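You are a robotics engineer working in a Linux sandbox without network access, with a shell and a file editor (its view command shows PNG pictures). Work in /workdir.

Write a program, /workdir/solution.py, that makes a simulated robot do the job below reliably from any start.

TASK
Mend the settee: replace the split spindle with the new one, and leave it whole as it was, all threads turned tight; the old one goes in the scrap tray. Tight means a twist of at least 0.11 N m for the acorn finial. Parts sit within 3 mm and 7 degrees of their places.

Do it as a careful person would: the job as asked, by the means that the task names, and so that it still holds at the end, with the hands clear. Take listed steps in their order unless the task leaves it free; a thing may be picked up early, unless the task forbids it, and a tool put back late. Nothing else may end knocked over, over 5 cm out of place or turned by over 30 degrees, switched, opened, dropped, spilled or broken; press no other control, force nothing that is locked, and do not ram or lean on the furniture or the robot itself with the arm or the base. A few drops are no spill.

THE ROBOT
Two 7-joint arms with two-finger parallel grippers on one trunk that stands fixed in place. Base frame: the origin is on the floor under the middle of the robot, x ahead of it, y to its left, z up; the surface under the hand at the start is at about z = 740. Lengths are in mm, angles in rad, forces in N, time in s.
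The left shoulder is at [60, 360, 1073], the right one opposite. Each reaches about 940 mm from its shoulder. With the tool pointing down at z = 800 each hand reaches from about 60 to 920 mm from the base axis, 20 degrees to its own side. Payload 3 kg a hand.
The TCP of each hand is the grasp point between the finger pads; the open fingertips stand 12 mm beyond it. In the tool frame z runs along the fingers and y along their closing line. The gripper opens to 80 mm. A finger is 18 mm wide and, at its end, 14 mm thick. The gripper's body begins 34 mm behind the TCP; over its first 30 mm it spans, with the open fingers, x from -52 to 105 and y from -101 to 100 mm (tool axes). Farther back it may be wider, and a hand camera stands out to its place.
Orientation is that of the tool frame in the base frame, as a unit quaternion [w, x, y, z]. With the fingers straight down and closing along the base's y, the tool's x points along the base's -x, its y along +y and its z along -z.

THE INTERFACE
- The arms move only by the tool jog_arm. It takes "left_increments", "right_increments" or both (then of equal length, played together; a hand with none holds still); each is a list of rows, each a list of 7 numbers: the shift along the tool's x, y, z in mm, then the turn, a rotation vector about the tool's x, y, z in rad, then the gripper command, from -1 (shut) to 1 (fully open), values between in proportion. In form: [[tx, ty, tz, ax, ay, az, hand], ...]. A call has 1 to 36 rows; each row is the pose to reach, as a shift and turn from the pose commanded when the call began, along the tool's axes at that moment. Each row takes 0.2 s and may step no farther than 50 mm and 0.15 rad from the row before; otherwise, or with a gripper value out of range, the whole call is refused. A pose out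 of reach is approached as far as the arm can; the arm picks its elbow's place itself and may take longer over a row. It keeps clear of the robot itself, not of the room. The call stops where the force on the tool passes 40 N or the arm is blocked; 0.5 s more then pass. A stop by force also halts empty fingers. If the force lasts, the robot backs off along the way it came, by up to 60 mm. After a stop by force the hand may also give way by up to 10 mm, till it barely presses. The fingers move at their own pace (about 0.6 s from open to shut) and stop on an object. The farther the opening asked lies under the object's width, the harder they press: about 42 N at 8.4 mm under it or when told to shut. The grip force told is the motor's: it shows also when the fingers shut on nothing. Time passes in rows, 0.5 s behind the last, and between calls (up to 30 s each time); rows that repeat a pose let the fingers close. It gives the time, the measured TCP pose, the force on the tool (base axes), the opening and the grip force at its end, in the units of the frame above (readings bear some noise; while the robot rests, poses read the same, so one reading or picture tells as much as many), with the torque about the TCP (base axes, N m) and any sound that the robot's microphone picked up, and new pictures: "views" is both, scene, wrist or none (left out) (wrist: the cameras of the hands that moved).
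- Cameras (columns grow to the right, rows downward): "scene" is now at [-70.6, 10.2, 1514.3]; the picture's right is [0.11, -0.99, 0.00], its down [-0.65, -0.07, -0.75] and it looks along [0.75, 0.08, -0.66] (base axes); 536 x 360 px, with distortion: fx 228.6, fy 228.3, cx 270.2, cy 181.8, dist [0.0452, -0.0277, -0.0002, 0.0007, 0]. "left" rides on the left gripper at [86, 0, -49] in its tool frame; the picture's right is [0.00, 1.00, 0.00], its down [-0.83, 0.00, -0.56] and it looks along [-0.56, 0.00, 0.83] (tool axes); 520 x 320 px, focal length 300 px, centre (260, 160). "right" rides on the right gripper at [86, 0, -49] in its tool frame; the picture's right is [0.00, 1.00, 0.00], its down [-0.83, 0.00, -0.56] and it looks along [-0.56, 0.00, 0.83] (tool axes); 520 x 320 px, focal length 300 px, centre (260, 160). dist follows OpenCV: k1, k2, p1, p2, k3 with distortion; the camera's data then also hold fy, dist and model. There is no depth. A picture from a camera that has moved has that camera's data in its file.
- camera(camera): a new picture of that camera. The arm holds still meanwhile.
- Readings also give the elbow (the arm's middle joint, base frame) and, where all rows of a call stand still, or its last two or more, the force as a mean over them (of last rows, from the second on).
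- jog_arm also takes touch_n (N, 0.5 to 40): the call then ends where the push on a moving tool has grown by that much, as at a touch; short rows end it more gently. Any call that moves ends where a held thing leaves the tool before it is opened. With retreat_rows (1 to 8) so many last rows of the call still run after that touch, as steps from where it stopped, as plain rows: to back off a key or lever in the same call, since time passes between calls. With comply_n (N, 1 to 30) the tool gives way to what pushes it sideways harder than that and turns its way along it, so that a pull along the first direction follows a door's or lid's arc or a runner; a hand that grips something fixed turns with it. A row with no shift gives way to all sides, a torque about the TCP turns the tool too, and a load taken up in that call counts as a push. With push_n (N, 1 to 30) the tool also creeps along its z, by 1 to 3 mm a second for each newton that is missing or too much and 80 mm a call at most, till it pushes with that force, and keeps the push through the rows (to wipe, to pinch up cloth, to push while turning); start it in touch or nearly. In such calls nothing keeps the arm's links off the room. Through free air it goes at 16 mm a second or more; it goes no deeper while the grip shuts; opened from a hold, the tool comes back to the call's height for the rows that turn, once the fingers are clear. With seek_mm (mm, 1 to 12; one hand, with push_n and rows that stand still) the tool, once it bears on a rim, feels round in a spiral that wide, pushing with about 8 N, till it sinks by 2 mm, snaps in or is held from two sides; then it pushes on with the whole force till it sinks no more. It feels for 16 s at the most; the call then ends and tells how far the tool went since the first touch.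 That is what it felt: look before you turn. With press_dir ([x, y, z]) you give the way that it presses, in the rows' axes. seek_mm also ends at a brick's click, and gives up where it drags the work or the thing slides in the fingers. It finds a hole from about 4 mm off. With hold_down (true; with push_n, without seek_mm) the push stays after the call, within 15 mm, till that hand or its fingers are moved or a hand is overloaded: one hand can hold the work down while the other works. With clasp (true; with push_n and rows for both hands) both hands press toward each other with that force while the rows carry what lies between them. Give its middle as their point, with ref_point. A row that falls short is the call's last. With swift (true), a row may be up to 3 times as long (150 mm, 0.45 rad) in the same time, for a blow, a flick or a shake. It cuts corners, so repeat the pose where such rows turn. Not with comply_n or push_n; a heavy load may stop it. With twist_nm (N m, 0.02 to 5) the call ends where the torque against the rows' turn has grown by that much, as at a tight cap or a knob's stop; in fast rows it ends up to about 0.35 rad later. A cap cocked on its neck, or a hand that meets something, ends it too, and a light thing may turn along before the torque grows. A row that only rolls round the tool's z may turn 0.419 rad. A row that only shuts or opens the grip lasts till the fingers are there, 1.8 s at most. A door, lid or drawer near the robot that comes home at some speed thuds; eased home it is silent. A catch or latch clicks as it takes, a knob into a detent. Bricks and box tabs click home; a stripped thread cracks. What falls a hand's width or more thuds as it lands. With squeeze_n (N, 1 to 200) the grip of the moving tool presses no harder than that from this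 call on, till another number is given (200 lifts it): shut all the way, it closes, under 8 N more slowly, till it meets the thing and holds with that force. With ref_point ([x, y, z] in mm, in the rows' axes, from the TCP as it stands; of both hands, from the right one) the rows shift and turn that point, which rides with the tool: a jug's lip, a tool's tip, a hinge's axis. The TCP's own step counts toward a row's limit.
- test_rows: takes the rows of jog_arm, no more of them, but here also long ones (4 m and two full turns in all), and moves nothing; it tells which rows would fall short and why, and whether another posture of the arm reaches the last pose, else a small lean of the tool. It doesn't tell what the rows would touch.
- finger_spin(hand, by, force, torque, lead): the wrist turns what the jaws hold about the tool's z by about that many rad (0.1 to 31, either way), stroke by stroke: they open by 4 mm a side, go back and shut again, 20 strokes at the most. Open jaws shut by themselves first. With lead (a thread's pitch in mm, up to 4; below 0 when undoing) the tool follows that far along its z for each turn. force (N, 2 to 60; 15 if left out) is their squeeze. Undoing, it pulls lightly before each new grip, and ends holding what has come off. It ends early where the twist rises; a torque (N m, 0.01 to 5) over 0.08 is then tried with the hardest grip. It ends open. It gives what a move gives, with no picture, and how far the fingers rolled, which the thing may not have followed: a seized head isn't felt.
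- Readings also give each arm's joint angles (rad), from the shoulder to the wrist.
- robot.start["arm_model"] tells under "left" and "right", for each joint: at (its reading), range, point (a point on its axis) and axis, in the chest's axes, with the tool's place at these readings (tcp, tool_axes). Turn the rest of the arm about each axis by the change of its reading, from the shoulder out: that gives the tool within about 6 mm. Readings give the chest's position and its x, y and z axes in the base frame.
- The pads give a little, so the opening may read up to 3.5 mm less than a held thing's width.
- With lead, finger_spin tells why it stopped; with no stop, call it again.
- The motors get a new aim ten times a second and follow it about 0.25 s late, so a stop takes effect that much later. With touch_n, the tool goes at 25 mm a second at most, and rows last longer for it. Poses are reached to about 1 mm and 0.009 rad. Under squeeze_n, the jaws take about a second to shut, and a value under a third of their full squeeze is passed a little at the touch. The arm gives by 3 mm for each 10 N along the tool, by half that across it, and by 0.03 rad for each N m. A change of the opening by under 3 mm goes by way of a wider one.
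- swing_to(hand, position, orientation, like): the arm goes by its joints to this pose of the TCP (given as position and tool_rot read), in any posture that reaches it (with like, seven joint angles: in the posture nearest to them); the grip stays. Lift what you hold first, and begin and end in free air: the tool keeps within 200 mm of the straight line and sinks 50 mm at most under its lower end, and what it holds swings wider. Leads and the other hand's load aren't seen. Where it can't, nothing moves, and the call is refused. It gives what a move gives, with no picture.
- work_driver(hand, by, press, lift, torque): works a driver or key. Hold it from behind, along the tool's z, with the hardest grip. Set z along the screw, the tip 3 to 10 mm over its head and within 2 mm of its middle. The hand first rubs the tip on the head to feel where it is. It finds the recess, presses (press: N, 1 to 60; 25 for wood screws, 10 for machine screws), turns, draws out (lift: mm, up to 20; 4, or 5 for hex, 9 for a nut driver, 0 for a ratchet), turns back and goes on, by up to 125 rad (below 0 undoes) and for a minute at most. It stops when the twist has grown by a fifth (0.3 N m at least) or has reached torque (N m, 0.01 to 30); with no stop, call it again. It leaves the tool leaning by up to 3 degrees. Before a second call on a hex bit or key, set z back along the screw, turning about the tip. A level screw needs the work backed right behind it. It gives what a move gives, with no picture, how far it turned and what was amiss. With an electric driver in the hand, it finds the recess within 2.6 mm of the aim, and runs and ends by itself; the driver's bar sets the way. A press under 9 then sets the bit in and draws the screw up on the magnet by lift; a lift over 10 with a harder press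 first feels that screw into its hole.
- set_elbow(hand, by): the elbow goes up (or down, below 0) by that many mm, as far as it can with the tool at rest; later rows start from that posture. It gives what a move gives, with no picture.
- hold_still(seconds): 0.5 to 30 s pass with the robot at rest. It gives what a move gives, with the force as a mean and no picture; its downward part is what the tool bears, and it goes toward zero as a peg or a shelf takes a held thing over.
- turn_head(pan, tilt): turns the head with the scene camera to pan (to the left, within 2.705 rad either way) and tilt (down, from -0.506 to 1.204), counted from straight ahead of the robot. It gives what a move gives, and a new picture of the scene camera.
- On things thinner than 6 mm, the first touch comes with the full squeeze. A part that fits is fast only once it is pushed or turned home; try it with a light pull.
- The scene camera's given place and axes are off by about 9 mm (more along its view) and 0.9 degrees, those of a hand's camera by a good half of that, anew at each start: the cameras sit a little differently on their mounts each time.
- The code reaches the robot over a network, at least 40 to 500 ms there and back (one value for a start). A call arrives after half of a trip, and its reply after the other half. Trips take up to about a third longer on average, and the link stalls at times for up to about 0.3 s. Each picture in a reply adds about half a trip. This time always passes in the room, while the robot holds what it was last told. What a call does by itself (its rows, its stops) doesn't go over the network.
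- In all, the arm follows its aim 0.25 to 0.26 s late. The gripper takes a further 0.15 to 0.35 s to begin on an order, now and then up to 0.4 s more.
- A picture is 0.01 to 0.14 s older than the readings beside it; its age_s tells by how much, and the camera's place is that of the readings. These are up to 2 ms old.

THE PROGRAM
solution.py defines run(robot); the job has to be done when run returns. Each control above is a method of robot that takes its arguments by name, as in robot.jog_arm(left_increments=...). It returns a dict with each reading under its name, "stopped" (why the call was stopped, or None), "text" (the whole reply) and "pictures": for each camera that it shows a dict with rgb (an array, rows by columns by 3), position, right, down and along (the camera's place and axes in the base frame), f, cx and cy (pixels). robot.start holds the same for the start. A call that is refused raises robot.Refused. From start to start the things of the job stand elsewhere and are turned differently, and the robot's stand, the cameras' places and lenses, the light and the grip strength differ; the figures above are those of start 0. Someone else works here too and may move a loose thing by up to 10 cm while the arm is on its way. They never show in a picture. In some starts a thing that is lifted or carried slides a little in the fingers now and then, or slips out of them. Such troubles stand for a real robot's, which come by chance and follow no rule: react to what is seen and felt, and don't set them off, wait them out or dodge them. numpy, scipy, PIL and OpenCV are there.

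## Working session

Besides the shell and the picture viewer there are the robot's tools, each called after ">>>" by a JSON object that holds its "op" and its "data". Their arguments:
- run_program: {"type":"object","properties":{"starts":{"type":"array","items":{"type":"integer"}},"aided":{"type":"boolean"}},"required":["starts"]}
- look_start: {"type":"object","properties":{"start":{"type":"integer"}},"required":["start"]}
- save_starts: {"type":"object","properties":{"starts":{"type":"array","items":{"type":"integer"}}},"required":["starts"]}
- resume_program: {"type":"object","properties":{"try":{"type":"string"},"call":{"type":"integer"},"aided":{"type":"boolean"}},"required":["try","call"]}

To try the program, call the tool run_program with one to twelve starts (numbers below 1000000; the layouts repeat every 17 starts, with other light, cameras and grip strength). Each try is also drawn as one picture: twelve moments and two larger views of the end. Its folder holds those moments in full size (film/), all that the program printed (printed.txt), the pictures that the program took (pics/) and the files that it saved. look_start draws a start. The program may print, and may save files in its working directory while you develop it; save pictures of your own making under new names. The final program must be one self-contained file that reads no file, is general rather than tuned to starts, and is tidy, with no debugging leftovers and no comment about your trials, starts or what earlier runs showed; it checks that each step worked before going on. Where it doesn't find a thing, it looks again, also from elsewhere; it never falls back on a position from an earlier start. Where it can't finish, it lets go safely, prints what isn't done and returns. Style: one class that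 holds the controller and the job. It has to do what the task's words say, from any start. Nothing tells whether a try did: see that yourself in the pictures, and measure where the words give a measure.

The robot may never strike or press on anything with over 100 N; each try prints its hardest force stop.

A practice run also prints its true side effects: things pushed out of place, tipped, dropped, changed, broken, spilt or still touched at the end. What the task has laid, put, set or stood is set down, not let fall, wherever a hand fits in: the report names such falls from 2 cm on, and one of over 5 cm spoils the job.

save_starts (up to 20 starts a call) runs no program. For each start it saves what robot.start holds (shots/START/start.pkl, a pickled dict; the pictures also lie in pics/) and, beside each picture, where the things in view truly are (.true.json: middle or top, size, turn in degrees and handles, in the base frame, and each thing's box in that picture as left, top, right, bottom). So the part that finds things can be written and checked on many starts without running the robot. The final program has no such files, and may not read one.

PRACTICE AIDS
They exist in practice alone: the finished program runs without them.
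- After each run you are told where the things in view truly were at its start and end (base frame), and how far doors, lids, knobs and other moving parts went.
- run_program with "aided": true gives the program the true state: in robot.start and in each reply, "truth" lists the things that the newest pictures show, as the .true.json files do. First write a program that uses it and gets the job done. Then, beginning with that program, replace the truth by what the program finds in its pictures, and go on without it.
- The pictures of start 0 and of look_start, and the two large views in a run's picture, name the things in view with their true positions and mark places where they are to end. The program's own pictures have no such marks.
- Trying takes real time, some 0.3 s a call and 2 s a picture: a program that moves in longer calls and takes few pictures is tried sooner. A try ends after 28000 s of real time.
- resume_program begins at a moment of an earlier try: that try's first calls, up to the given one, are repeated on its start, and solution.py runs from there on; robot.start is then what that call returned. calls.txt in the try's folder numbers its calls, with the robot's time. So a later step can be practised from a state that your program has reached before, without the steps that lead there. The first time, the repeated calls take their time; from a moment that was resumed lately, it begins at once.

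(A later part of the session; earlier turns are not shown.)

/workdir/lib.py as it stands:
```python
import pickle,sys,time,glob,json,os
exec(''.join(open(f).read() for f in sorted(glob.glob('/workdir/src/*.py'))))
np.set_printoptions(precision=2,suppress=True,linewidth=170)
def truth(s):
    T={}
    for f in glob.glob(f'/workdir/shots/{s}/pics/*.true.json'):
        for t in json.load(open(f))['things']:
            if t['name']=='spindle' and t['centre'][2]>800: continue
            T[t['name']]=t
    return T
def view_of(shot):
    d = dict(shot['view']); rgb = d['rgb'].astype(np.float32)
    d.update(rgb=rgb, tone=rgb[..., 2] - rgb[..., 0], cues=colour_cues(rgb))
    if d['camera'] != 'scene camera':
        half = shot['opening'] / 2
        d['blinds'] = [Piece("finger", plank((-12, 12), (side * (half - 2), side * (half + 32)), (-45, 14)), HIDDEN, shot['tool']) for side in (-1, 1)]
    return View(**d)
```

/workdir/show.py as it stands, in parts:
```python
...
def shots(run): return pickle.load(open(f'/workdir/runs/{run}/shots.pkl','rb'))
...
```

```bash
cd /workdir; for s in 17 18 19 20 25 29; do echo "--- $s"; grep "TROUBLE:\|INJECT\|EXAMINED" runs/029_start$s/log.txt | grep -v "scrap tray True" | tail -n +2 | cut -c1-215 | sed 's/  */ /g' | head -22; done
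```

```text
--- 17
#127 t277 r8.9 INJECT drop ['right finial'] from [ 660.3 56. 1003.4] local [ 15.5 -10.7 263.7] 4
#129 t280 r9.0 TROUBLE: RuntimeError('injected drop') ['take_finial_off', 'set_down', 'go']
#145 t312 r9.6 EXAMINED right finial True [650.6 60.6 843. ] tilt 0 local [ 6.2 -17.8 103.2] [('acorn finial', [650.0, 61.0, 841.0], 0)]
#149 t320 r9.7 TROUBLE: RuntimeError('no hand can get at the right finial') ['take_finial_off', 'move_aside']
#166 t354 r10.1 EXAMINED right finial False [860. 518. 752.6] tilt 135 local [-336.8 350. 12.9] []
#174 t367 r10.3 EXAMINED right finial True [651. 60.3 843.5] tilt 0 local [ 6.6 -17.7 103.8] [('acorn finial', [650.0, 61.0, 841.0], 0)]
#178 t375 r10.4 TROUBLE: RuntimeError('no hand can get at the right finial') ['take_finial_off', 'move_aside']
#194 t407 r11.0 EXAMINED right finial True [650.8 60.7 843.5] tilt 0 local [ 6.3 -17.2 103.8] [('acorn finial', [650.0, 61.0, 841.0], 0)]
#198 t416 r11.2 TROUBLE: RuntimeError('no hand can get at the right finial') ['take_finial_off', 'move_aside']
--- 18
#111 t254 r8.3 INJECT drop ['right finial'] from [ 754.1 -33.6 1036.5] local [158.6 27.7 296.9] 4
#113 t258 r8.3 TROUBLE: RuntimeError('injected drop') ['take_finial_off', 'set_down', 'go']
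#129 t291 r9.0 EXAMINED right finial True [845.3 65.4 753.1] tilt 97 local [125.1 157.7 13.5] [('acorn finial', [844.0, 64.0, 754.0], 90)]
#165 t362 r10.1 INJECT drop ['split spindle'] from [637.8 -76.7 894.4] local [132.4 -94. 154.8] 4
#167 t366 r10.1 TROUBLE: RuntimeError('injected drop') ['scrap_split_spindle', 'lay_in_tray', 'go']
#190 t406 r10.7 EXAMINED split spindle True [ 671.7 -286.1 748.9] tilt 90 local [ 326.7 -179.5 9.4] [('split spindle', [672.0, -286.0, 750.0], 90)]
#209 t436 r11.2 EXAMINED split spindle True [ 592.6 -149.5 752.7] tilt 90 local [ 169. -171.8 13.1] [('split spindle', [593.0, -150.0, 754.0], 90)]
#220 t457 r11.4 INJECT drop ['new spindle'] from [ 560.2 86.6 1023.8] local [-46.9 -70.8 284.2] 4
#222 t460 r11.4 TROUBLE: RuntimeError('injected drop') ['fit_new_spindle', 'aim_at', 'go']
#240 t491 r11.8 EXAMINED new spindle True [565.5 128.9 748.9] tilt 90 local [-79.5 -43.1 9.3] [('spindle', [565.0, 128.0, 750.0], 90)]
#244 t497 r11.9 TROUBLE: RuntimeError('there is no room to move the settee') ['fit_new_spindle', 'fetch', 'move_aside', 'shift_settee']
#262 t530 r12.3 EXAMINED new spindle True [565.8 128.9 748.6] tilt 89 local [-79.4 -43.3 9. ] [('spindle', [565.0, 128.0, 750.0], 90)]
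#266 t536 r12.4 TROUBLE: RuntimeError('there is no room to move the settee') ['fit_new_spindle', 'fetch', 'move_aside', 'shift_settee']
#282 t561 r12.7 EXAMINED new spindle True [566. 129.1 749.2] tilt 89 local [-79.6 -43. 9.6] [('spindle', [565.0, 128.0, 750.0], 90)]
#286 t567 r12.8 TROUBLE: RuntimeError('there is no room to move the settee') ['fit_new_spindle', 'fetch', 'move_aside', 'shift_settee']
--- 19
#105 t231 r8.3 INJECT drop ['right finial'] from [475.1 214.2 936.6] local [ 49.2 -203. 196. ] 4
#107 t234 r8.4 TROUBLE: RuntimeError('injected drop') ['take_finial_off', 'set_down', 'go']
#124 t263 r8.8 EXAMINED right finial True [478.6 215.4 755.7] tilt 156 local [ 50.4 -200.9 15.1] [('acorn finial', [477.0, 216.0, 757.0], 0)]
#158 t321 r9.8 INJECT drop ['split spindle'] from [552.6 62.9 923.8] local [115.8 -41.8 183.2] 4
#160 t324 r9.9 TROUBLE: RuntimeError('injected drop') ['scrap_split_spindle', 'lay_in_tray', 'go']
#184 t363 r10.4 EXAMINED split spindle True [499.9 6.4 750.1] tilt 90 local [191.9 -44.9 9.5] [('spindle', [497.0, 59.0, 774.0], 0), ('split spindle', [500.0, 6.0, 750.0], 90)]
#216 t413 r11.2 EXAMINED split spindle True [500.1 6.7 749.4] tilt 90 local [234.5 -8.4 8.8] [('spindle', [497.0, 59.0, 774.0], 0), ('split spindle', [500.0, 6.0, 750.0], 90)]
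#225 t426 r11.4 TROUBLE: RuntimeError('the tray is not where it was') ['scrap_split_spindle', 'lay_in_tray']
#250 t466 r11.9 EXAMINED split spindle True [ 601.6 -141. 753.1] tilt 90 local [277.4 166.5 12.5] [('split spindle', [601.0, -142.0, 754.0], 90)]
#262 t483 r12.2 INJECT drop ['new spindle'] from [474.2 82. 977.3] local [195.5 -76.9 236.7] 4
#264 t486 r12.2 TROUBLE: RuntimeError('injected drop') ['fit_new_spindle', 'aim_at', 'go']
#283 t514 r12.6 EXAMINED new spindle True [549.4 105.7 750. ] tilt 89 local [127. -42.4 9.4] [('spindle', [550.0, 105.0, 750.0], 90)]
#313 t560 r13.3 EXAMINED new spindle True [550.1 105.8 749.4] tilt 89 local [206.2 14.7 8.8] [('spindle', [550.0, 105.0, 750.0], 90)]
#429 t749 r16.4 EXAMINED right finial True [478.9 215.9 755.2] tilt 157 local [ 82.7 -144.3 14.6] [('acorn finial', [477.0, 216.0, 757.0], 0)]
#456 t812 r17.5 EXAMINED right finial True [479. 216.6 754.6] tilt 157 local [ 15. -186.8 14. ] [('acorn finial', [477.0, 216.0, 757.0], 0)]
#460 t817 r18.1 TROUBLE: RuntimeError('no hand can get at the right finial') ['put_finial_on', 'fetch', 'move_aside']
#476 t872 r18.5 EXAMINED right finial True [478.6 216.2 756.2] tilt 158 local [ 15.7 -186.8 15.7] [('acorn finial', [477.0, 216.0, 757.0], 0)]
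#480 t877 r19.5 TROUBLE: RuntimeError('no hand can get at the right finial') ['put_finial_on', 'fetch', 'move_aside']
#496 t936 r19.9 EXAMINED right finial True [477. 216.6 759.7] tilt 0 local [ 16. -188.7 19.1] [('acorn finial', [477.0, 216.0, 757.0], 0)]
#529 t986 r20.6 TROUBLE: RuntimeError('the fingers did not close on the finial') ['put_finial_on', 'turn_tight', 'regrip']
#552 t1036 r21.2 EXAMINED right finial True [655.6 218.3 838.3] tilt 89 local [-80.1 -39. 97.8] [('acorn finial', [658.0, 217.0, 838.0], 90)]
#556 t1042 r21.3 TROUBLE: RuntimeError('no hand can get at the right finial') ['put_finial_on', 'fetch', 'move_aside']
--- 20
#109 t250 r8.5 INJECT drop ['right finial'] from [ 316.2 210.1 1042.2] local [-177.8 -110.8 302.8] 4
#111 t253 r8.6 TROUBLE: RuntimeError('injected drop') ['take_finial_off', 'set_down', 'go']
#128 t293 r9.3 EXAMINED right finial True [318. 213.5 759.2] tilt 0 local [-183.5 -105.6 19.9] [('acorn finial', [318.0, 213.0, 757.0], 0)]
#160 t359 r10.4 INJECT drop ['split spindle'] from [ 382.4 -69.9 1090.6] local [ 95.7 -20.5 351.2] 3
#162 t362 r10.4 TROUBLE: RuntimeError('injected drop') ['scrap_split_spindle', 'lay_in_tray', 'go']
#187 t411 r11.1 EXAMINED split spindle True [ 259.3 -134.7 748.9] tilt 91 local [ 168.7 -139. 9.5] [('split spindle', [260.0, -135.0, 749.0], 90)]
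#190 t418 r11.2 TROUBLE: Refused('it found no way there; nothing moved') ['scrap_split_spindle', 'fetch', 'pick_up', 'reach_for', 'go', 'go', 'call', 'call', 'g', 'call', '_answer']
#215 t466 r11.8 EXAMINED split spindle True [ 259.4 -134.6 748.8] tilt 91 local [ 169.8 -138.5 9.5] [('split spindle', [260.0, -135.0, 749.0], 90)]
#218 t473 r11.9 TROUBLE: Refused('it found no way there; nothing moved') ['scrap_split_spindle', 'fetch', 'pick_up', 'reach_for', 'go', 'go', 'call', 'call', 'g', 'call', '_answer']
#242 t521 r12.4 EXAMINED split spindle True [ 259.4 -134.6 748.9] tilt 91 local [ 169.9 -138.3 9.5] [('split spindle', [260.0, -135.0, 749.0], 90)]
#245 t527 r12.5 TROUBLE: Refused('it found no way there; nothing moved') ['scrap_split_spindle', 'fetch', 'pick_up', 'reach_for', 'go', 'go', 'call', 'call', 'g', 'call', '_answer']
--- 25
#108 t274 r8.7 INJECT drop ['right finial'] from [476.1 44.5 864.6] local [ -80. -187.8 125.5] 1
#110 t277 r8.7 TROUBLE: RuntimeError('injected drop') ['take_finial_off', 'set_down', 'go']
#126 t313 r9.2 EXAMINED right finial True [472.5 41.1 757. ] tilt 0 local [ -77.9 -190.4 17.9] [('acorn finial', [472.0, 41.0, 757.0], 0)]
#161 t386 r10.4 INJECT drop ['split spindle'] from [ 604.7 -175.7 946.4] local [132.1 -47.9 207.3] 3
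#163 t390 r10.4 TROUBLE: RuntimeError('injected drop') ['scrap_split_spindle', 'lay_in_tray', 'go']
#185 t432 r11.0 EXAMINED split spindle True [ 602.7 -242.7 751.4] tilt 90 local [199.3 -46.9 12.3] [('split spindle', [602.0, -242.0, 754.0], 90)]
#197 t457 r11.3 INJECT drop ['new spindle'] from [ 571.9 154.3 1069.4] local [-195.8 -96.3 330.3] 4
#199 t461 r11.3 TROUBLE: RuntimeError('injected drop') ['fit_new_spindle', 'aim_at', 'go']
#215 t493 r11.7 EXAMINED new spindle True [568.7 -41.2 748.5] tilt 89 local [ 0.3 -89.4 9.4] [('spindle', [569.0, -41.0, 750.0], 90)]
#219 t500 r11.8 TROUBLE: RuntimeError('there is no room to move the settee') ['fit_new_spindle', 'fetch', 'move_aside', 'shift_settee']
#236 t532 r12.2 EXAMINED new spindle True [568.5 -41.1 748.5] tilt 89 local [ 0.3 -89.6 9.4] [('spindle', [569.0, -41.0, 750.0], 90)]
#240 t538 r12.3 TROUBLE: RuntimeError('there is no room to move the settee') ['fit_new_spindle', 'fetch', 'move_aside', 'shift_settee']
#256 t568 r12.7 EXAMINED new spindle True [568.7 -41. 748.5] tilt 90 local [ 0.1 -89.4 9.4] [('spindle', [569.0, -41.0, 750.0], 90)]
#260 t575 r12.8 TROUBLE: RuntimeError('there is no room to move the settee') ['fit_new_spindle', 'fetch', 'move_aside', 'shift_settee']
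--- 29
#125 t274 r9.7 INJECT drop ['right finial'] from [510.9 104.9 864.4] local [ 4.1 -201.2 126.5] 1
#127 t277 r9.7 TROUBLE: RuntimeError('injected drop') ['take_finial_off', 'set_down', 'go']
#144 t305 r10.1 EXAMINED right finial True [511.9 105.6 756.1] tilt 0 local [ 6. -199.6 18.2] [('acorn finial', [512.0, 104.0, 757.0], 0)]
#182 t374 r11.3 INJECT drop ['split spindle'] from [ 547.9 -130.5 990.8] local [201.8 -59.5 252.9] 4
#184 t378 r11.3 TROUBLE: RuntimeError('injected drop') ['scrap_split_spindle', 'lay_in_tray', 'go']
#208 t414 r11.9 EXAMINED split spindle False [736.8 231. 748.2] tilt 87 local [-206.3 -56.5 10.2] [('spindle', [654.0, 256.0, 774.0], 0)]
#214 t427 r12.1 EXAMINED split spindle False [690.3 169.5 747.7] tilt 89 local [-130.4 -69.7 9.7] [('spindle', [654.0, 256.0, 774.0], 0)]
#221 t440 r12.2 EXAMINED split spindle False [ 588.5 -166.2 748.5] tilt 87 local [214.7 -6.3 10.5] [('split spindle', [588.0, -169.0, 753.0], 90)]
#227 t451 r12.5 EXAMINED split spindle False [ 588.2 -163.9 748.4] tilt 85 local [212.8 -7.5 10.5] [('split spindle', [588.0, -169.0, 753.0], 90)]
#233 t463 r12.7 EXAMINED split spindle False [ 537.5 -139.5 748.3] tilt 93 local [214.3 -63.9 10.4] [('split spindle', [588.0, -169.0, 753.0], 90)]
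#241 t477 r12.9 EXAMINED split spindle False [672.3 207.9 772.8] tilt 0 local [-156.3 -103.3 34.9] [('spindle', [654.0, 256.0, 774.0], 0)]
#250 t495 r13.1 EXAMINED split spindle False [ 590.7 -164.2 748.4] tilt 91 local [211.8 -5.2 10.5] [('split spindle', [588.0, -169.0, 753.0], 90)]
#256 t506 r13.3 EXAMINED split spindle False [ 590.3 -164.9 747.8] tilt 86 local [212.7 -5.3 9.9] [('split spindle', [588.0, -169.0, 753.0], 90)]
#262 t519 r13.5 EXAMINED split spindle True [ 590.3 -164.1 749.2] tilt 92 local [212. -5.6 11.2] [('split spindle', [588.0, -169.0, 753.0], 90)]
#274 t543 r13.7 INJECT drop ['new spindle'] from [ 649.3 141.5 1006.1] local [-86.7 -93.3 268.2] 4
#276 t547 r13.7 TROUBLE: RuntimeError('injected drop') ['fit_new_spindle', 'aim_at', 'go']
#292 t573 r14.0 EXAMINED new spindle True [622.5 80.2 747.3] tilt 90 local [-19.6 -89.2 9.4] [('spindle', [623.0, 79.0, 750.0], 90)]
#296 t580 r14.0 TROUBLE: RuntimeError('no hand can get there') ['fit_new_spindle', 'fetch', 'move_aside', 'shift_settee', 'move_settee', 'choose']
#312 t608 r14.3 EXAMINED new spindle True [622.3 80.2 747.5] tilt 89 local [-19.5 -89.3 9.6] [('spindle', [623.0, 79.0, 750.0], 90)]
#316 t612 r14.4 TROUBLE: RuntimeError('no hand can get there') ['fit_new_spindle', 'fetch', 'move_aside', 'shift_settee', 'move_settee', 'choose']
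#332 t640 r14.7 EXAMINED new spindle True [622.4 80.4 747.4] tilt 90 local [-19.6 -89.5 9.4] [('spindle', [623.0, 79.0, 750.0], 90)]
#336 t646 r14.8 TROUBLE: RuntimeError('no hand can get there') ['fit_new_spindle', 'fetch', 'move_aside', 'shift_settee', 'move_settee', 'choose']
```

```bash
cd /workdir; grep -l "slipped\|TROUBLE" runs/02[4-6]_start*/log.txt; for f in $(grep -l "slipped" runs/02[4-6]_start*/log.txt); do echo "--- $f"; grep -B6 -A1 "slipped" $f | head -9 | cut -c1-170 | sed 's/  */ /g'; grep -A25 "slipped" $f | grep "refit.*finial\|search_part" | head -3 | cut -c1-200; done; cat plan2.py | head -70
```

```text
runs/024_start18/log.txt
runs/024_start21/log.txt
runs/024_start23/log.txt
runs/024_start27/log.txt
runs/024_start32/log.txt
runs/026_start38/log.txt
runs/026_start44/log.txt
runs/026_start46/log.txt
from plan import *
class P2(Plan):
    def examine(s, name, guess):
        s.nearer_hand(guess[:3, 3]); s.look_around(guess[:3, 3], 230, (-0.55, 0.75), (0, 1.35), (0.55, 0.75))
        t = np.arccos(np.clip(guess[2, 2], -1, 1)); rests = FINIAL_TILTS if 'finial' in name else [np.pi / 2]
        r = min(rests, key=lambda r: abs(r - t)); level = 824 if s.foot_of(name)[2] > 790 else 740
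        s.note(name, frame(guess[:3, 3], turn(z=heading_of(guess[:3, 2])) @ turn(y=r)))
        s.note(name, raised(s.where(name), level - s.foot_of(name)[2])); s.trace.append(f'{np.degrees(t):.0f}')
        return True
    def find(s, name, views=None): s.examine(name, s.where(name))
    def shift_settee(s, *a):
        p = s.where('settee'); super().shift_settee(*a); s.trace.append(f"shift{(s.where('settee') - p)[:2, 3].round()}")
    def take(s, name, width):
        s.grips[s.hand] = -1; s.now[s.hand + '_opening'] = width - 1
        s.note(name, s.where(name), s.hand); s.poses[name] = inv(right_way_up(name, s.grasp_on(name))); s.trace.append(f'take{width:.0f}{s.hand[0]}'); s.w = width
    def call(s, control, **a):
        r = super().call(control, **a)
        if s.held() and s.grips[s.hand] == -1: s.now[s.hand + '_opening'] = s.w - 1
        return r
def trial(seed):
    rng = np.random.default_rng(seed); n = seed % 17
    m = P2(n); m.trace = []; m.survey(); m.w = 22; m.bring_near(); m.trace = []
    name = [m.finial, 'new spindle', 'split spindle'][seed % 3]
    m.poses[m.arm_rest] = inv(m.where('settee')) @ m.arm_rest_at(SWUNG, 0)
    if name != 'split spindle': m.note('split spindle', m.where('scrap tray') @ frame((0, 0, 13), turn(y=np.pi / 2)))
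    while True:
        seat = rng.random() < 0.12
        loc = np.array([rng.uniform(-90, 100), rng.uniform(-40, 20), 84]) if seat else np.array([rng.normal(100, 110), rng.normal(-60, 110), 0])
        p = apply(m.where('settee'), loc); t = rng.choice(FINIAL_TILTS) if 'finial' in name else np.pi / 2
        m.note(name, frame(p, turn(z=rng.uniform(0, 7)) @ turn(y=t))); m.note(name, raised(m.where(name), p[2] - m.foot_of(name)[2]))
        b = balls_of(m.pieces([name]))
        if gaps(b[:, :3], b[:, 3] - 0.5, m.others([name]) + m.sheet).min() > 0 and p[0] > 330 and p[1] > -420: break
    t0 = time.time()
    try:
        m.find(name)
        if name == m.finial: m.fetch(name, partial(m.seatings, name), leans=[0], hands=m.hands_for(name)[:1]); m.aim_at(name, 22)
        elif name == 'new spindle': m.fetch(name, partial(m.seatings, name)); m.aim_at(name, 22); m.trace.append(f'lean{np.arctan2(-m.grasp_on(name)[2, 0], -m.grasp_on(name)[2, 2]):.2f}')
        else: m.fetch(name, partial(m.layings, name)); m.lay_in_tray(name)
        res = 'ok'
    except RuntimeError as e: res = 'FAIL ' + str(e) + str([f.name for f in traceback.extract_tb(e.__traceback__)][1:])
    print(seed, name, 'local', loc.round(), 'base', p[:2].round(), 'tray', int(gaps(p + 10 * UP, 0, m.pieces(['scrap tray']))), m.trace, res, f'{time.time() - t0:.0f}s', flush=True)
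if __name__ == '__main__':
    for a in sys.argv[1:]: trial(int(a))
```

```bash
cd /workdir; cat plan.py; cat show.py; cat t1.py | head -30; for s in 23 44; do echo "--- $s"; grep "TROUBLE:\|INJECT\|EXAMINED" runs/029_start$s/log.txt | grep -v "scrap tray True" | tail -n +2 | cut -c1-200 | sed 's/  */ /g' | head -14; done
```

```text
"""kinematic stand-in for the robot, to check planning on all layouts"""
from lib import *
import inspect as insp, traceback
class Dummy:
    class Refused(Exception): pass
    def __init__(s, start): s.start = start
class AllFound(dict):
    def __missing__(s, k): return 100
class Plan(Mender):
    def __init__(s, n, verbose=0):
        st = pickle.load(open(f'shots/{n}/start.pkl', 'rb')); s.verbose = verbose; s.n = n
        super().__init__(Dummy(st)); s.now = dict(st); s.calls = 0; s.pics = 0; s.worst = []
    def put(s, hand, T):
        q, e = s.solve(hand, [T])
        if e[0] < 0.03: s.worst.append(('ease', round(float(e[0]), 2), [f.function for f in insp.stack()[2:7]]))
        x, y, z, w = Rotation.from_matrix(T[:3, :3]).as_quat()
        s.now[f'{hand}_position'] = T[:3, 3].copy(); s.now[f'{hand}_tool_rot'] = [w, x, y, z]; s.now[f'{hand}_joint angles'] = q[0]
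    def call(s, control, **a):
        s.calls += 1; h = s.hand; s.now['text'] = ''; stack = [f.function for f in insp.stack()[1:8]]
        stopped = None
        if control == 'swing_to':
            w, x, y, z = a['orientation']; s.put(h, frame(a['position'], Rotation.from_quat([x, y, z, w]).as_matrix()))
        elif control == 'jog_arm':
            rows = np.array(a[f'{h}_increments']); assert len(rows) <= 36
            d = np.diff(np.vstack([np.zeros(7), rows]), axis=0); assert norm(d[:, :3], axis=1).max() <= 50
            if 'roll' in stack or 'regrip' in stack:
                q6 = s.now[f'{h}_joint angles'][6]; w0 = s.wrist(); s.put(h, s.aims[h] @ nudge(rows[-1][:6]))
            else: s.put(h, s.aims[h] @ nudge(rows[-1][:6]))
            op = (rows[-1][6] + 1) * 40
            if op < 1:
                tcp = s.tool(h)[:3, 3]
                near = min([n for n in s.parents if n not in ('settee', 'scrap tray')], key=lambda n: gaps(tcp[None], 0, s.pieces([n]))[0])
                if gaps(tcp[None], 0, s.pieces([near]))[0] < 4:
                    op = 27 if 'finial' in near else 25.4 if 'arm rest' in near else 21 if 'rail' in near else 17.8
            s.now[f'{h}_opening'] = op
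            s.now[f'{h}_ft_torque'] = [0, 0, 0.14]; s.now[f"{h}_wrist_force"] = [0, 0, 10]
            if 'twist_nm' in a: stopped = 'twist'
            if 'touch_n' in a and s.expect_touch(stack, a, rows): stopped = 'touch'
        s.now['stopped'] = stopped
        return stopped
    def expect_touch(s, stack, a, rows):
        return ('set_down' in stack and a['touch_n'] == 2.5) or ('put_finial_on' in stack and a['touch_n'] == 4)
    def picture(s, camera=None):
        s.pics += 1
        return View('left camera', None, None, None, np.eye(4), None, None, None, [])
    def refit(s, views, spreads, reaches=None): return Fit(0, AllFound(), AllFound())
    def leave_finial(s, name):
        super().leave_finial(name); st = [f.function for f in insp.stack()]
        z = 2.0 if 'ease_far_finial' in st else 0.0
        s.poses[name] = raised(SEATS[name], z); return z
    def setup(s):
        T = truth(s.n); s.T = T; return T
    def survey(s):
        T = truth(s.n); c = T['settee seat']; s.parents = {}
        pose = frame((*c['centre'][:2], 740), turn(z=np.radians(c['yaw'])))
        s.note('settee', pose)
        for name, seat in SEATS.items(): s.note(name, pose @ seat, 'settee')
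        split = 'right' if apply(inv(pose), T['split spindle']['centre'])[0] > 0 else 'left'; sound = 'left' if split == 'right' else 'right'
        s.use('right'); s.go(HOMES['right']); s.use('left'); s.go(HOMES['left'])
        s.sign, s.socket = SIDES[split], SEATS[f"{split} spindle"]
        s.arm_rest, s.bobbin = f"{split} arm rest", f"{split} bobbin"
        s.finial, s.far_finial = f"{split} finial", f"{sound} finial"
        s.note("split spindle", s.where(f"{split} spindle"), "settee"); del s.parents[f"{split} spindle"]
        s.first_place = s.where("settee")
        t = T['doll scrap tray']; s.note('scrap tray', frame((*t['top'][:2], 740), turn(z=np.radians(t['yaw']))))
        s.note('new spindle', frame(T['spindle']['centre']))
        x, y = [(884,275),(820,425),(828,375),(836,325),(820,275),(825,220),(876,175),(804,225),(796,225),(852,200),(828,225),(820,175),(868,275),(812,125),(924,150),(828,425),(860,150)][s.n]
        s.sheet = [Piece("sheet", SHEET, HIDDEN, frame((x - 10, y, 740)) @ SHEET_LEAN)]
    def hold_settee(s, f):
        super().hold_settee(f); T = inv(s.where('settee')) @ s.tool(s.holder); top = tool_at(apply(s.where("settee"), SEATS[f][:3, 3]), 0)
        s.worst.append((f[0], int(np.degrees(heading_of(T[:3, 2]))), round(float(np.arccos(-T[2, 2])), 2), int(hand_gaps([s.tool(s.holder)], 0, [Piece("hand", HAND_SWEEP, HIDDEN, top)])[0])))
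    def follow_tray(s, views): return True
    def examine(s, name, guess):
        s.nearer_hand(guess[:3, 3]); s.look_around(guess[:3, 3], 230, (-0.55, 0.75), (0, 1.35), (0.55, 0.75))
        if 'finial' in name: s.note(name, raised(guess, 740 - s.foot_of(name)[2]))
        return True
    def follow_settee(s, views, spreads=None): return True
    def mounted(s, views, poses=None): return views
    def review(s):
        r = super().review()
        st = [f.function for f in insp.stack()]
        if 'swing_arm_rest_home' in st: s.poses[s.arm_rest] = SEATS[s.arm_rest].copy()
        return r
    def choose(s, options, opening, costs=0.0, hands=None, **limits):
        k = super().choose(options, opening, costs, hands, **limits)
        st = [f.function for f in insp.stack()[1:4]]
        if s.verbose and 'look' not in st: print('   ', st[:2], s.hand, k, s.rate(s.hand, [options[k]], opening, 0.0, **limits).round(2), s.solve(s.hand, options[k])[1].min().round(2))
        return k
import lib
def fake_sweep(views, marks, places, turns, known=()):
    x, y = places[:, 0], places[:, 1]
    return ((x > 360) & (y > -340) & (y < 380) & (x < 800)).astype(float), None
lib.sweep = fake_sweep
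def one(n, verbose=0):
    m = Plan(n, verbose); t = time.time(); hands = []
    for text, step in m.steps():
        try: step(); hands.append(m.hand[0])
        except Exception as e:
            print(n, 'FAIL', text, repr(e), [f.name for f in traceback.extract_tb(e.__traceback__)][1:]); return m
    print(n, 'ok', m.calls, m.pics, ''.join(hands), f'{time.time() - t:.0f}s', m.worst[:3]); return m
if __name__ == '__main__':
    v = 'v' in sys.argv
    for n in [int(a) for a in sys.argv[1:] if a != 'v'] or range(17): one(n, v)
from lib import *
class Off(Mender):
    def __init__(s, shot):
        s.poses, s.parents, s.hand, s._tool = dict(shot['poses']), dict(shot['parents']), shot['hand'], shot['tool']
        s.table = 740.; s.holder=None; s.sheet=[]
    def tool(s, hand): return s._tool
def shots(run): return pickle.load(open(f'/workdir/runs/{run}/shots.pkl','rb'))
def draw(shot, poses=None, scale=2, overlay=True):
    m = Off(shot)
    if poses: m.poses = poses
    v = view_of(shot); img = cv2.resize(shot['view']['rgb'], None, fx=scale, fy=scale, interpolation=cv2.INTER_CUBIC)[..., ::-1].copy()
    if overlay and m.parents:
        v = m.mounted([v])[0]
        e, sh, px, nm, ow, sg = outline(v, m.others([]))
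        for p in px: cv2.circle(img, tuple(int(round(c)) for c in (p + .5) * scale), 1, (0, 0, 255), -1)
    cv2.putText(img, str(shot['n']), (5, 20), 0, 0.7, (0, 255, 0), 2)
    return img
def sheet(imgs, cols, name):
    h = max(i.shape[0] for i in imgs); w = max(i.shape[1] for i in imgs)
    out = np.zeros((h * -(-len(imgs) // cols), w * cols, 3), np.uint8)
    for k, i in enumerate(imgs): out[k // cols * h:k // cols * h + i.shape[0], k % cols * w:k % cols * w + i.shape[1]] = i
    cv2.imwrite(f'/workdir/v/{name}.png', out)
if __name__ == '__main__':
    S = shots(sys.argv[1]); ns = [int(a) for a in sys.argv[2].split(',')]
    scale = float(sys.argv[3]) if len(sys.argv) > 3 else 1.5
    sheet([draw(min(S, key=lambda s: abs(s['n'] - n)), scale=scale, overlay=len(sys.argv) < 5) for n in ns], 2 if scale > 1.2 else 3, 'show')
from plan import *
def load(n,path):
    m=Plan(n); m.__dict__.update(pickle.load(open(path,'rb')))
    for h in HANDS: m.put(h,m.aims[h])
    return m
def why(m,hand,options,opening,without=(),clutter=0):
    options=np.array(options); c,l=options.shape[:2]
    q,e=m.solve(hand,options); e=e.reshape(c,l); q=q.reshape(c,l,7)
    for k in range(c):
        obs=m.obstacles(hand,without,clutter)
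        g=np.array([m.room(hand,q[k],hand_balls(opening),[o])[1] for o in obs])
        i=np.unravel_index(g.argmin(),g.shape)
        print(hand,k,'ease',e[k].min().round(2),'step',np.abs(np.diff(q[k],axis=0)).max().round(2),'gap',g.min().round(1),obs[i[0]].name,'pose',i[1],'ball',i[2],hand_balls(opening)[i[2]] if i[2]<len(hand_balls(opening)) else 'forearm')
if __name__=='__main__':
    m=load(4,'runs/021_start4/state_90.pkl')
    first=0;goal=SWUNG
    path=[m.arm_rest_at(first, tilt=0), *map(m.arm_rest_at, np.linspace(first, goal, 10))]
    grasps = [tool_at((0, -70, 7), np.pi / 2, lean) for lean in (0.21, 0.14, 0.3, 0.42)]
    runs = [[backed(m.where(m.arm_rest) @ grasp, HOVER)] + [pose @ grasp for pose in path] for grasp in grasps]
    for h in HANDS: why(m,h,runs,44,[m.arm_rest])
    m=load(0,'runs/021_start0/state_34.pkl')
    poses = [m.where("crest rail") @ tool_at((0, 0, 4), heading, lean) for heading in (0, np.pi) for lean in (0, 0.2, 0.4)]
    runs = [[backed(pose, distance) for distance in (HOVER, 30, 0)] for pose in poses]
    for h in HANDS: why(m,h,runs,44,['crest rail'])
--- 23
#123 t303 r8.8 INJECT drop ['right finial'] from [ 636.4 -112.5 1002.9] local [ 33.7 -16.6 263.7] 4
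#125 t307 r8.8 TROUBLE: RuntimeError('injected drop') ['take_finial_off', 'set_down', 'go']
#142 t341 r9.3 EXAMINED right finial True [630.2 -97.9 842.8] tilt 0 local [ 22.9 -27.3 103.6] [('acorn finial', [630.0, -98.0, 841.0], 0)]
#166 t396 r9.9 EXAMINED right finial True [488.8 70.3 758. ] tilt 0 local [ -89.2 -216.3 18.8] [('acorn finial', [489.0, 70.0, 757.0], 0)]
#199 t464 r11.1 INJECT drop ['split spindle'] from [ 558.1 -218. 976. ] local [159.1 -57.2 236.8] 1
#201 t468 r11.1 TROUBLE: RuntimeError('injected drop') ['scrap_split_spindle', 'lay_in_tray', 'go']
#223 t506 r11.7 EXAMINED split spindle False [653.5 49.6 750.5] tilt 82 local [-124.8 -53.9 11.3] [('spindle', [520.0, -95.0, 774.0], 0)]
#229 t517 r11.8 EXAMINED split spindle False [628.5 74.9 748.3] tilt 87 local [-140.7 -85.7 9.1] []
#237 t531 r11.9 EXAMINED split spindle False [658.5 45.5 749.4] tilt 88 local [-122.6 -47.9 10.1] [('spindle', [520.0, -95.0, 774.0], 0)]
#243 t542 r12.1 EXAMINED split spindle False [629.8 75.1 748.6] tilt 84 local [-141.2 -84.6 9.4] []
#249 t552 r12.2 EXAMINED split spindle True [ 541.1 -235.2 772.9] tilt 0 local [181.1 -67.9 33.7] [('spindle', [520.0, -95.0, 774.0], 0), ('split spindle', [541.0, -235.0, 774.0], 0)]
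#276 t603 r12.8 EXAMINED split spindle True [ 690.6 -313.5 752.5] tilt 89 local [206.7 98.9 13.3] [('split spindle', [690.0, -313.0, 753.0], 90)]
#285 t624 r12.9 INJECT drop ['new spindle'] from [ 555.2 -131.8 880.8] local [ 78.7 -88.1 141.6] 3
#287 t628 r12.9 TROUBLE: RuntimeError('injected drop') ['fit_new_spindle', 'aim_at', 'go']
--- 44
#128 t264 r7.9 INJECT drop ['right finial'] from [ 662.4 -351.2 842.1] local [274.1 39.2 102.9] 1
#130 t267 r7.9 TROUBLE: RuntimeError('injected drop') ['take_finial_off', 'set_down', 'go']
#148 t297 r8.3 EXAMINED right finial True [ 664.7 -328.4 757.5] tilt 0 local [250.7 36.9 18.3] [('acorn finial', [664.0, -328.0, 757.0], 0)]
#183 t358 r9.4 INJECT drop ['split spindle'] from [ 573.8 -145.9 889.3] local [ 91.7 -89.6 150.1] 4
#185 t362 r9.4 TROUBLE: RuntimeError('injected drop') ['scrap_split_spindle', 'lay_in_tray', 'go']
#208 t395 r9.9 EXAMINED split spindle False [549.6 158.3 748.6] tilt 89 local [-199.6 -179.7 9.5] [('spindle', [508.0, 105.0, 774.0], 0)]
#214 t402 r9.9 EXAMINED split spindle False [526.3 112.7 749.2] tilt 88 local [-150.1 -192.6 10.1] [('spindle', [508.0, 105.0, 774.0], 0)]
#220 t410 r10.0 EXAMINED split spindle False [536. 188. 748.7] tilt 90 local [-225.7 -199.4 9.5] [('spindle', [508.0, 105.0, 774.0], 0)]
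#226 t416 r10.1 EXAMINED split spindle False [614. 154. 751.4] tilt 85 local [-209.3 -115.9 12.3] [('spindle', [508.0, 105.0, 774.0], 0)]
#232 t424 r10.2 EXAMINED split spindle False [614.9 151.9 750.3] tilt 86 local [-207.5 -114.6 11.2] [('spindle', [508.0, 105.0, 774.0], 0)]
#238 t434 r10.4 EXAMINED split spindle False [612.5 154.9 749.2] tilt 87 local [-209.9 -117.6 10.1] [('spindle', [508.0, 105.0, 774.0], 0)]
#244 t441 r10.5 EXAMINED split spindle False [612.1 212.9 750.6] tilt 98 local [-266.4 -130.5 11.5] [('spindle', [508.0, 105.0, 774.0], 0)]
#251 t454 r10.8 EXAMINED split spindle False [ 565.8 -223.5 748.7] tilt 90 local [169.7 -81.8 9.6] [('split spindle', [569.0, -221.0, 750.0], 90)]
#258 t466 r11.0 EXAMINED split spindle False [526.2 113. 749. ] tilt 87 local [-150.4 -192.8 9.8] [('spindle', [508.0, 105.0, 774.0], 0)]
```

```bash
cd /workdir; for f in runs/024_start{18,21,23,27,32}/log.txt runs/026_start{38,46}/log.txt; do echo "--- $f"; grep "TROUBLE:" $f | head -3 | cut -c1-150; done; f=runs/026_start46/log.txt; n=$(grep -n "TROUBLE:" $f | head -1 | cut -d: -f1); sed -n "$((n-12)),$((n+1))p" $f | cut -c1-170 | sed 's/  */ /g'; grep "search_part.*finial" $f | head -2 | cut -c1-200
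```

```text
--- runs/024_start18/log.txt
#11 t17 r0.4 TROUBLE: RuntimeError('what was seen is not the settee') ['survey', 'find_settee']
#23 t37 r0.7 TROUBLE: RuntimeError('what was seen is not the settee') ['survey', 'find_settee']
#35 t57 r1.0 TROUBLE: RuntimeError('what was seen is not the settee') ['survey', 'find_settee']
--- runs/024_start21/log.txt
#53 t109 r3.9 TROUBLE: RuntimeError('the left finial is not seen on its post') ['ease_far_finial', 'leave_finial']
#61 t122 r4.1 TROUBLE: RuntimeError('the settee is not to be found') ['take_stock', 'review']
#69 t135 r4.4 TROUBLE: RuntimeError('the settee is not to be found') ['take_stock', 'review']
--- runs/024_start23/log.txt
#195 t398 r16.2 TROUBLE: RuntimeError('it did not go into its hole') ['fit_new_spindle', 'feel_in']
#245 t470 r18.2 TROUBLE: RuntimeError('it did not go into its hole') ['fit_new_spindle', 'feel_in']
#386 t729 r36.9 TROUBLE: RuntimeError('it does not get tight') ['put_finial_on', 'turn_tight']
--- runs/024_start27/log.txt
#103 t209 r11.3 TROUBLE: RuntimeError('stopped (right hand): the held thing left the tool; the commanded pose is now the measured one') ['take_finial_
#217 t363 r15.4 TROUBLE: RuntimeError('it did not go into its hole') ['fit_new_spindle', 'feel_in']
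#267 t417 r16.8 TROUBLE: RuntimeError('it did not go into its hole') ['fit_new_spindle', 'feel_in']
--- runs/024_start32/log.txt
#210 t378 r15.8 TROUBLE: RuntimeError('the right finial is not where it was') ['put_finial_on', 'pick_up', 'reach_for']
#279 t510 r24.6 TROUBLE: RuntimeError('no hand can get there') ['tighten_far_finial', 'bring_near', 'move_settee', 'choose']
#289 t525 r24.9 TROUBLE: RuntimeError('no hand can get there') ['tighten_far_finial', 'bring_near', 'move_settee', 'choose']
--- runs/026_start38/log.txt
#197 t373 r18.1 TROUBLE: RuntimeError('the right arm rest is not where it was') ['swing_arm_rest_home', 'swing_arm_rest', 'reach_for']
--- runs/026_start46/log.txt
#125 t290 r17.4 TROUBLE: RuntimeError('stopped (right hand): the held thing left the tool; the commanded pose is now the measured one') ['take_finial_
#225 t498 r20.9 TROUBLE: RuntimeError('the right finial is nowhere to be seen') ['take_finial_off', 'find']
#326 t712 r24.4 TROUBLE: RuntimeError('the right finial is nowhere to be seen') ['take_finial_off', 'find']
#113 t250 r14.3 jog_arm right [676.3, -102.5, 978.7] F [-0.8, -0.6, -0.2] T [0.0, 0.0, -0.03] op 27.0 w-2.56 []
#114 t255 r15.0 jog_arm right [675.9, -101.8, 979.0] F [-0.1, 0.7, -0.3] T [0.0, -0.02, 0.02] op 27.0 w2.31 []
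#115 t259 r15.7 jog_arm right [675.1, -102.1, 980.4] F [-0.7, -2.7, -0.4] T [0.05, 0.04, -0.01] op 27.0 w-2.54 []
#116 t260 r15.9 jog_arm right [675.3, -102.0, 980.4] F [-0.1, -1.3, 1.3] T [0.02, -0.01, -0.03] op 26.9 w-2.54 row 3 (right force on the tool changed by as much as was as
#117 t261 r16.0 jog_arm right [676.4, -102.3, 980.0] F [0.1, 0.2, 0.0] T [0.02, -0.05, 0.01] op 26.9 w-2.54 []
#118 t266 r16.2 jog_arm right [676.3, -102.8, 979.7] F [-0.6, -0.3, -0.2] T [0.0, 0.01, 0.02] op 26.9 w2.30 []
#119 t270 r16.9 jog_arm right [676.9, -102.5, 981.1] F [0.1, 0.2, 0.4] T [0.01, 0.0, -0.04] op 26.9 w-2.55 []
#120 t272 r17.0 jog_arm right [676.7, -103.1, 987.3] F [0.3, 0.5, -0.3] T [0.0, -0.03, -0.01] op 26.9 w-2.55 []
#122 t278 r17.1 jog_arm left [779.4, 121.6, 1055.6] F [-0.6, -1.2, 0.0] T [0.03, 0.0, 0.01] op 48.0 w0.87 []
#124 t282 r17.3 jog_arm right [677.2, -103.0, 1027.3] F [0.0, 0.5, 0.3] T [0.0, -0.02, 0.0] op 26.9 w-2.56 []
#124 t282 r17.3 route 2 legs 0.1s
#125 t290 r17.4 swing_to right [508.3, 64.2, 949.0] F [-0.1, 0.3, -0.1] T [-0.04, -0.02, 0.0] op 0.0 w1.49 stopped (right held thing left the tool []
#125 t290 r17.4 TROUBLE: RuntimeError('stopped (right hand): the held thing left the tool; the commanded pose is now the measured one') ['take_finial_off', 'stand', 'go']
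#125 t290 r17.4 ===== TROUBLE state saved
```

```bash
cd /workdir; python3 show.py 029_start44 247,249,251,200 1.3 x; python3 - <<'E'
from show import *
S=shots('029_start44'); print([s['n'] for s in S if 186<s['n']<256])
E
```

```text
[189, 191, 193, 195, 197, 199, 201, 204, 206, 208, 210, 212, 214, 216, 218, 220, 222, 224, 226, 228, 230, 232, 234, 236, 238, 240, 242, 244, 247, 249, 251, 254]
```

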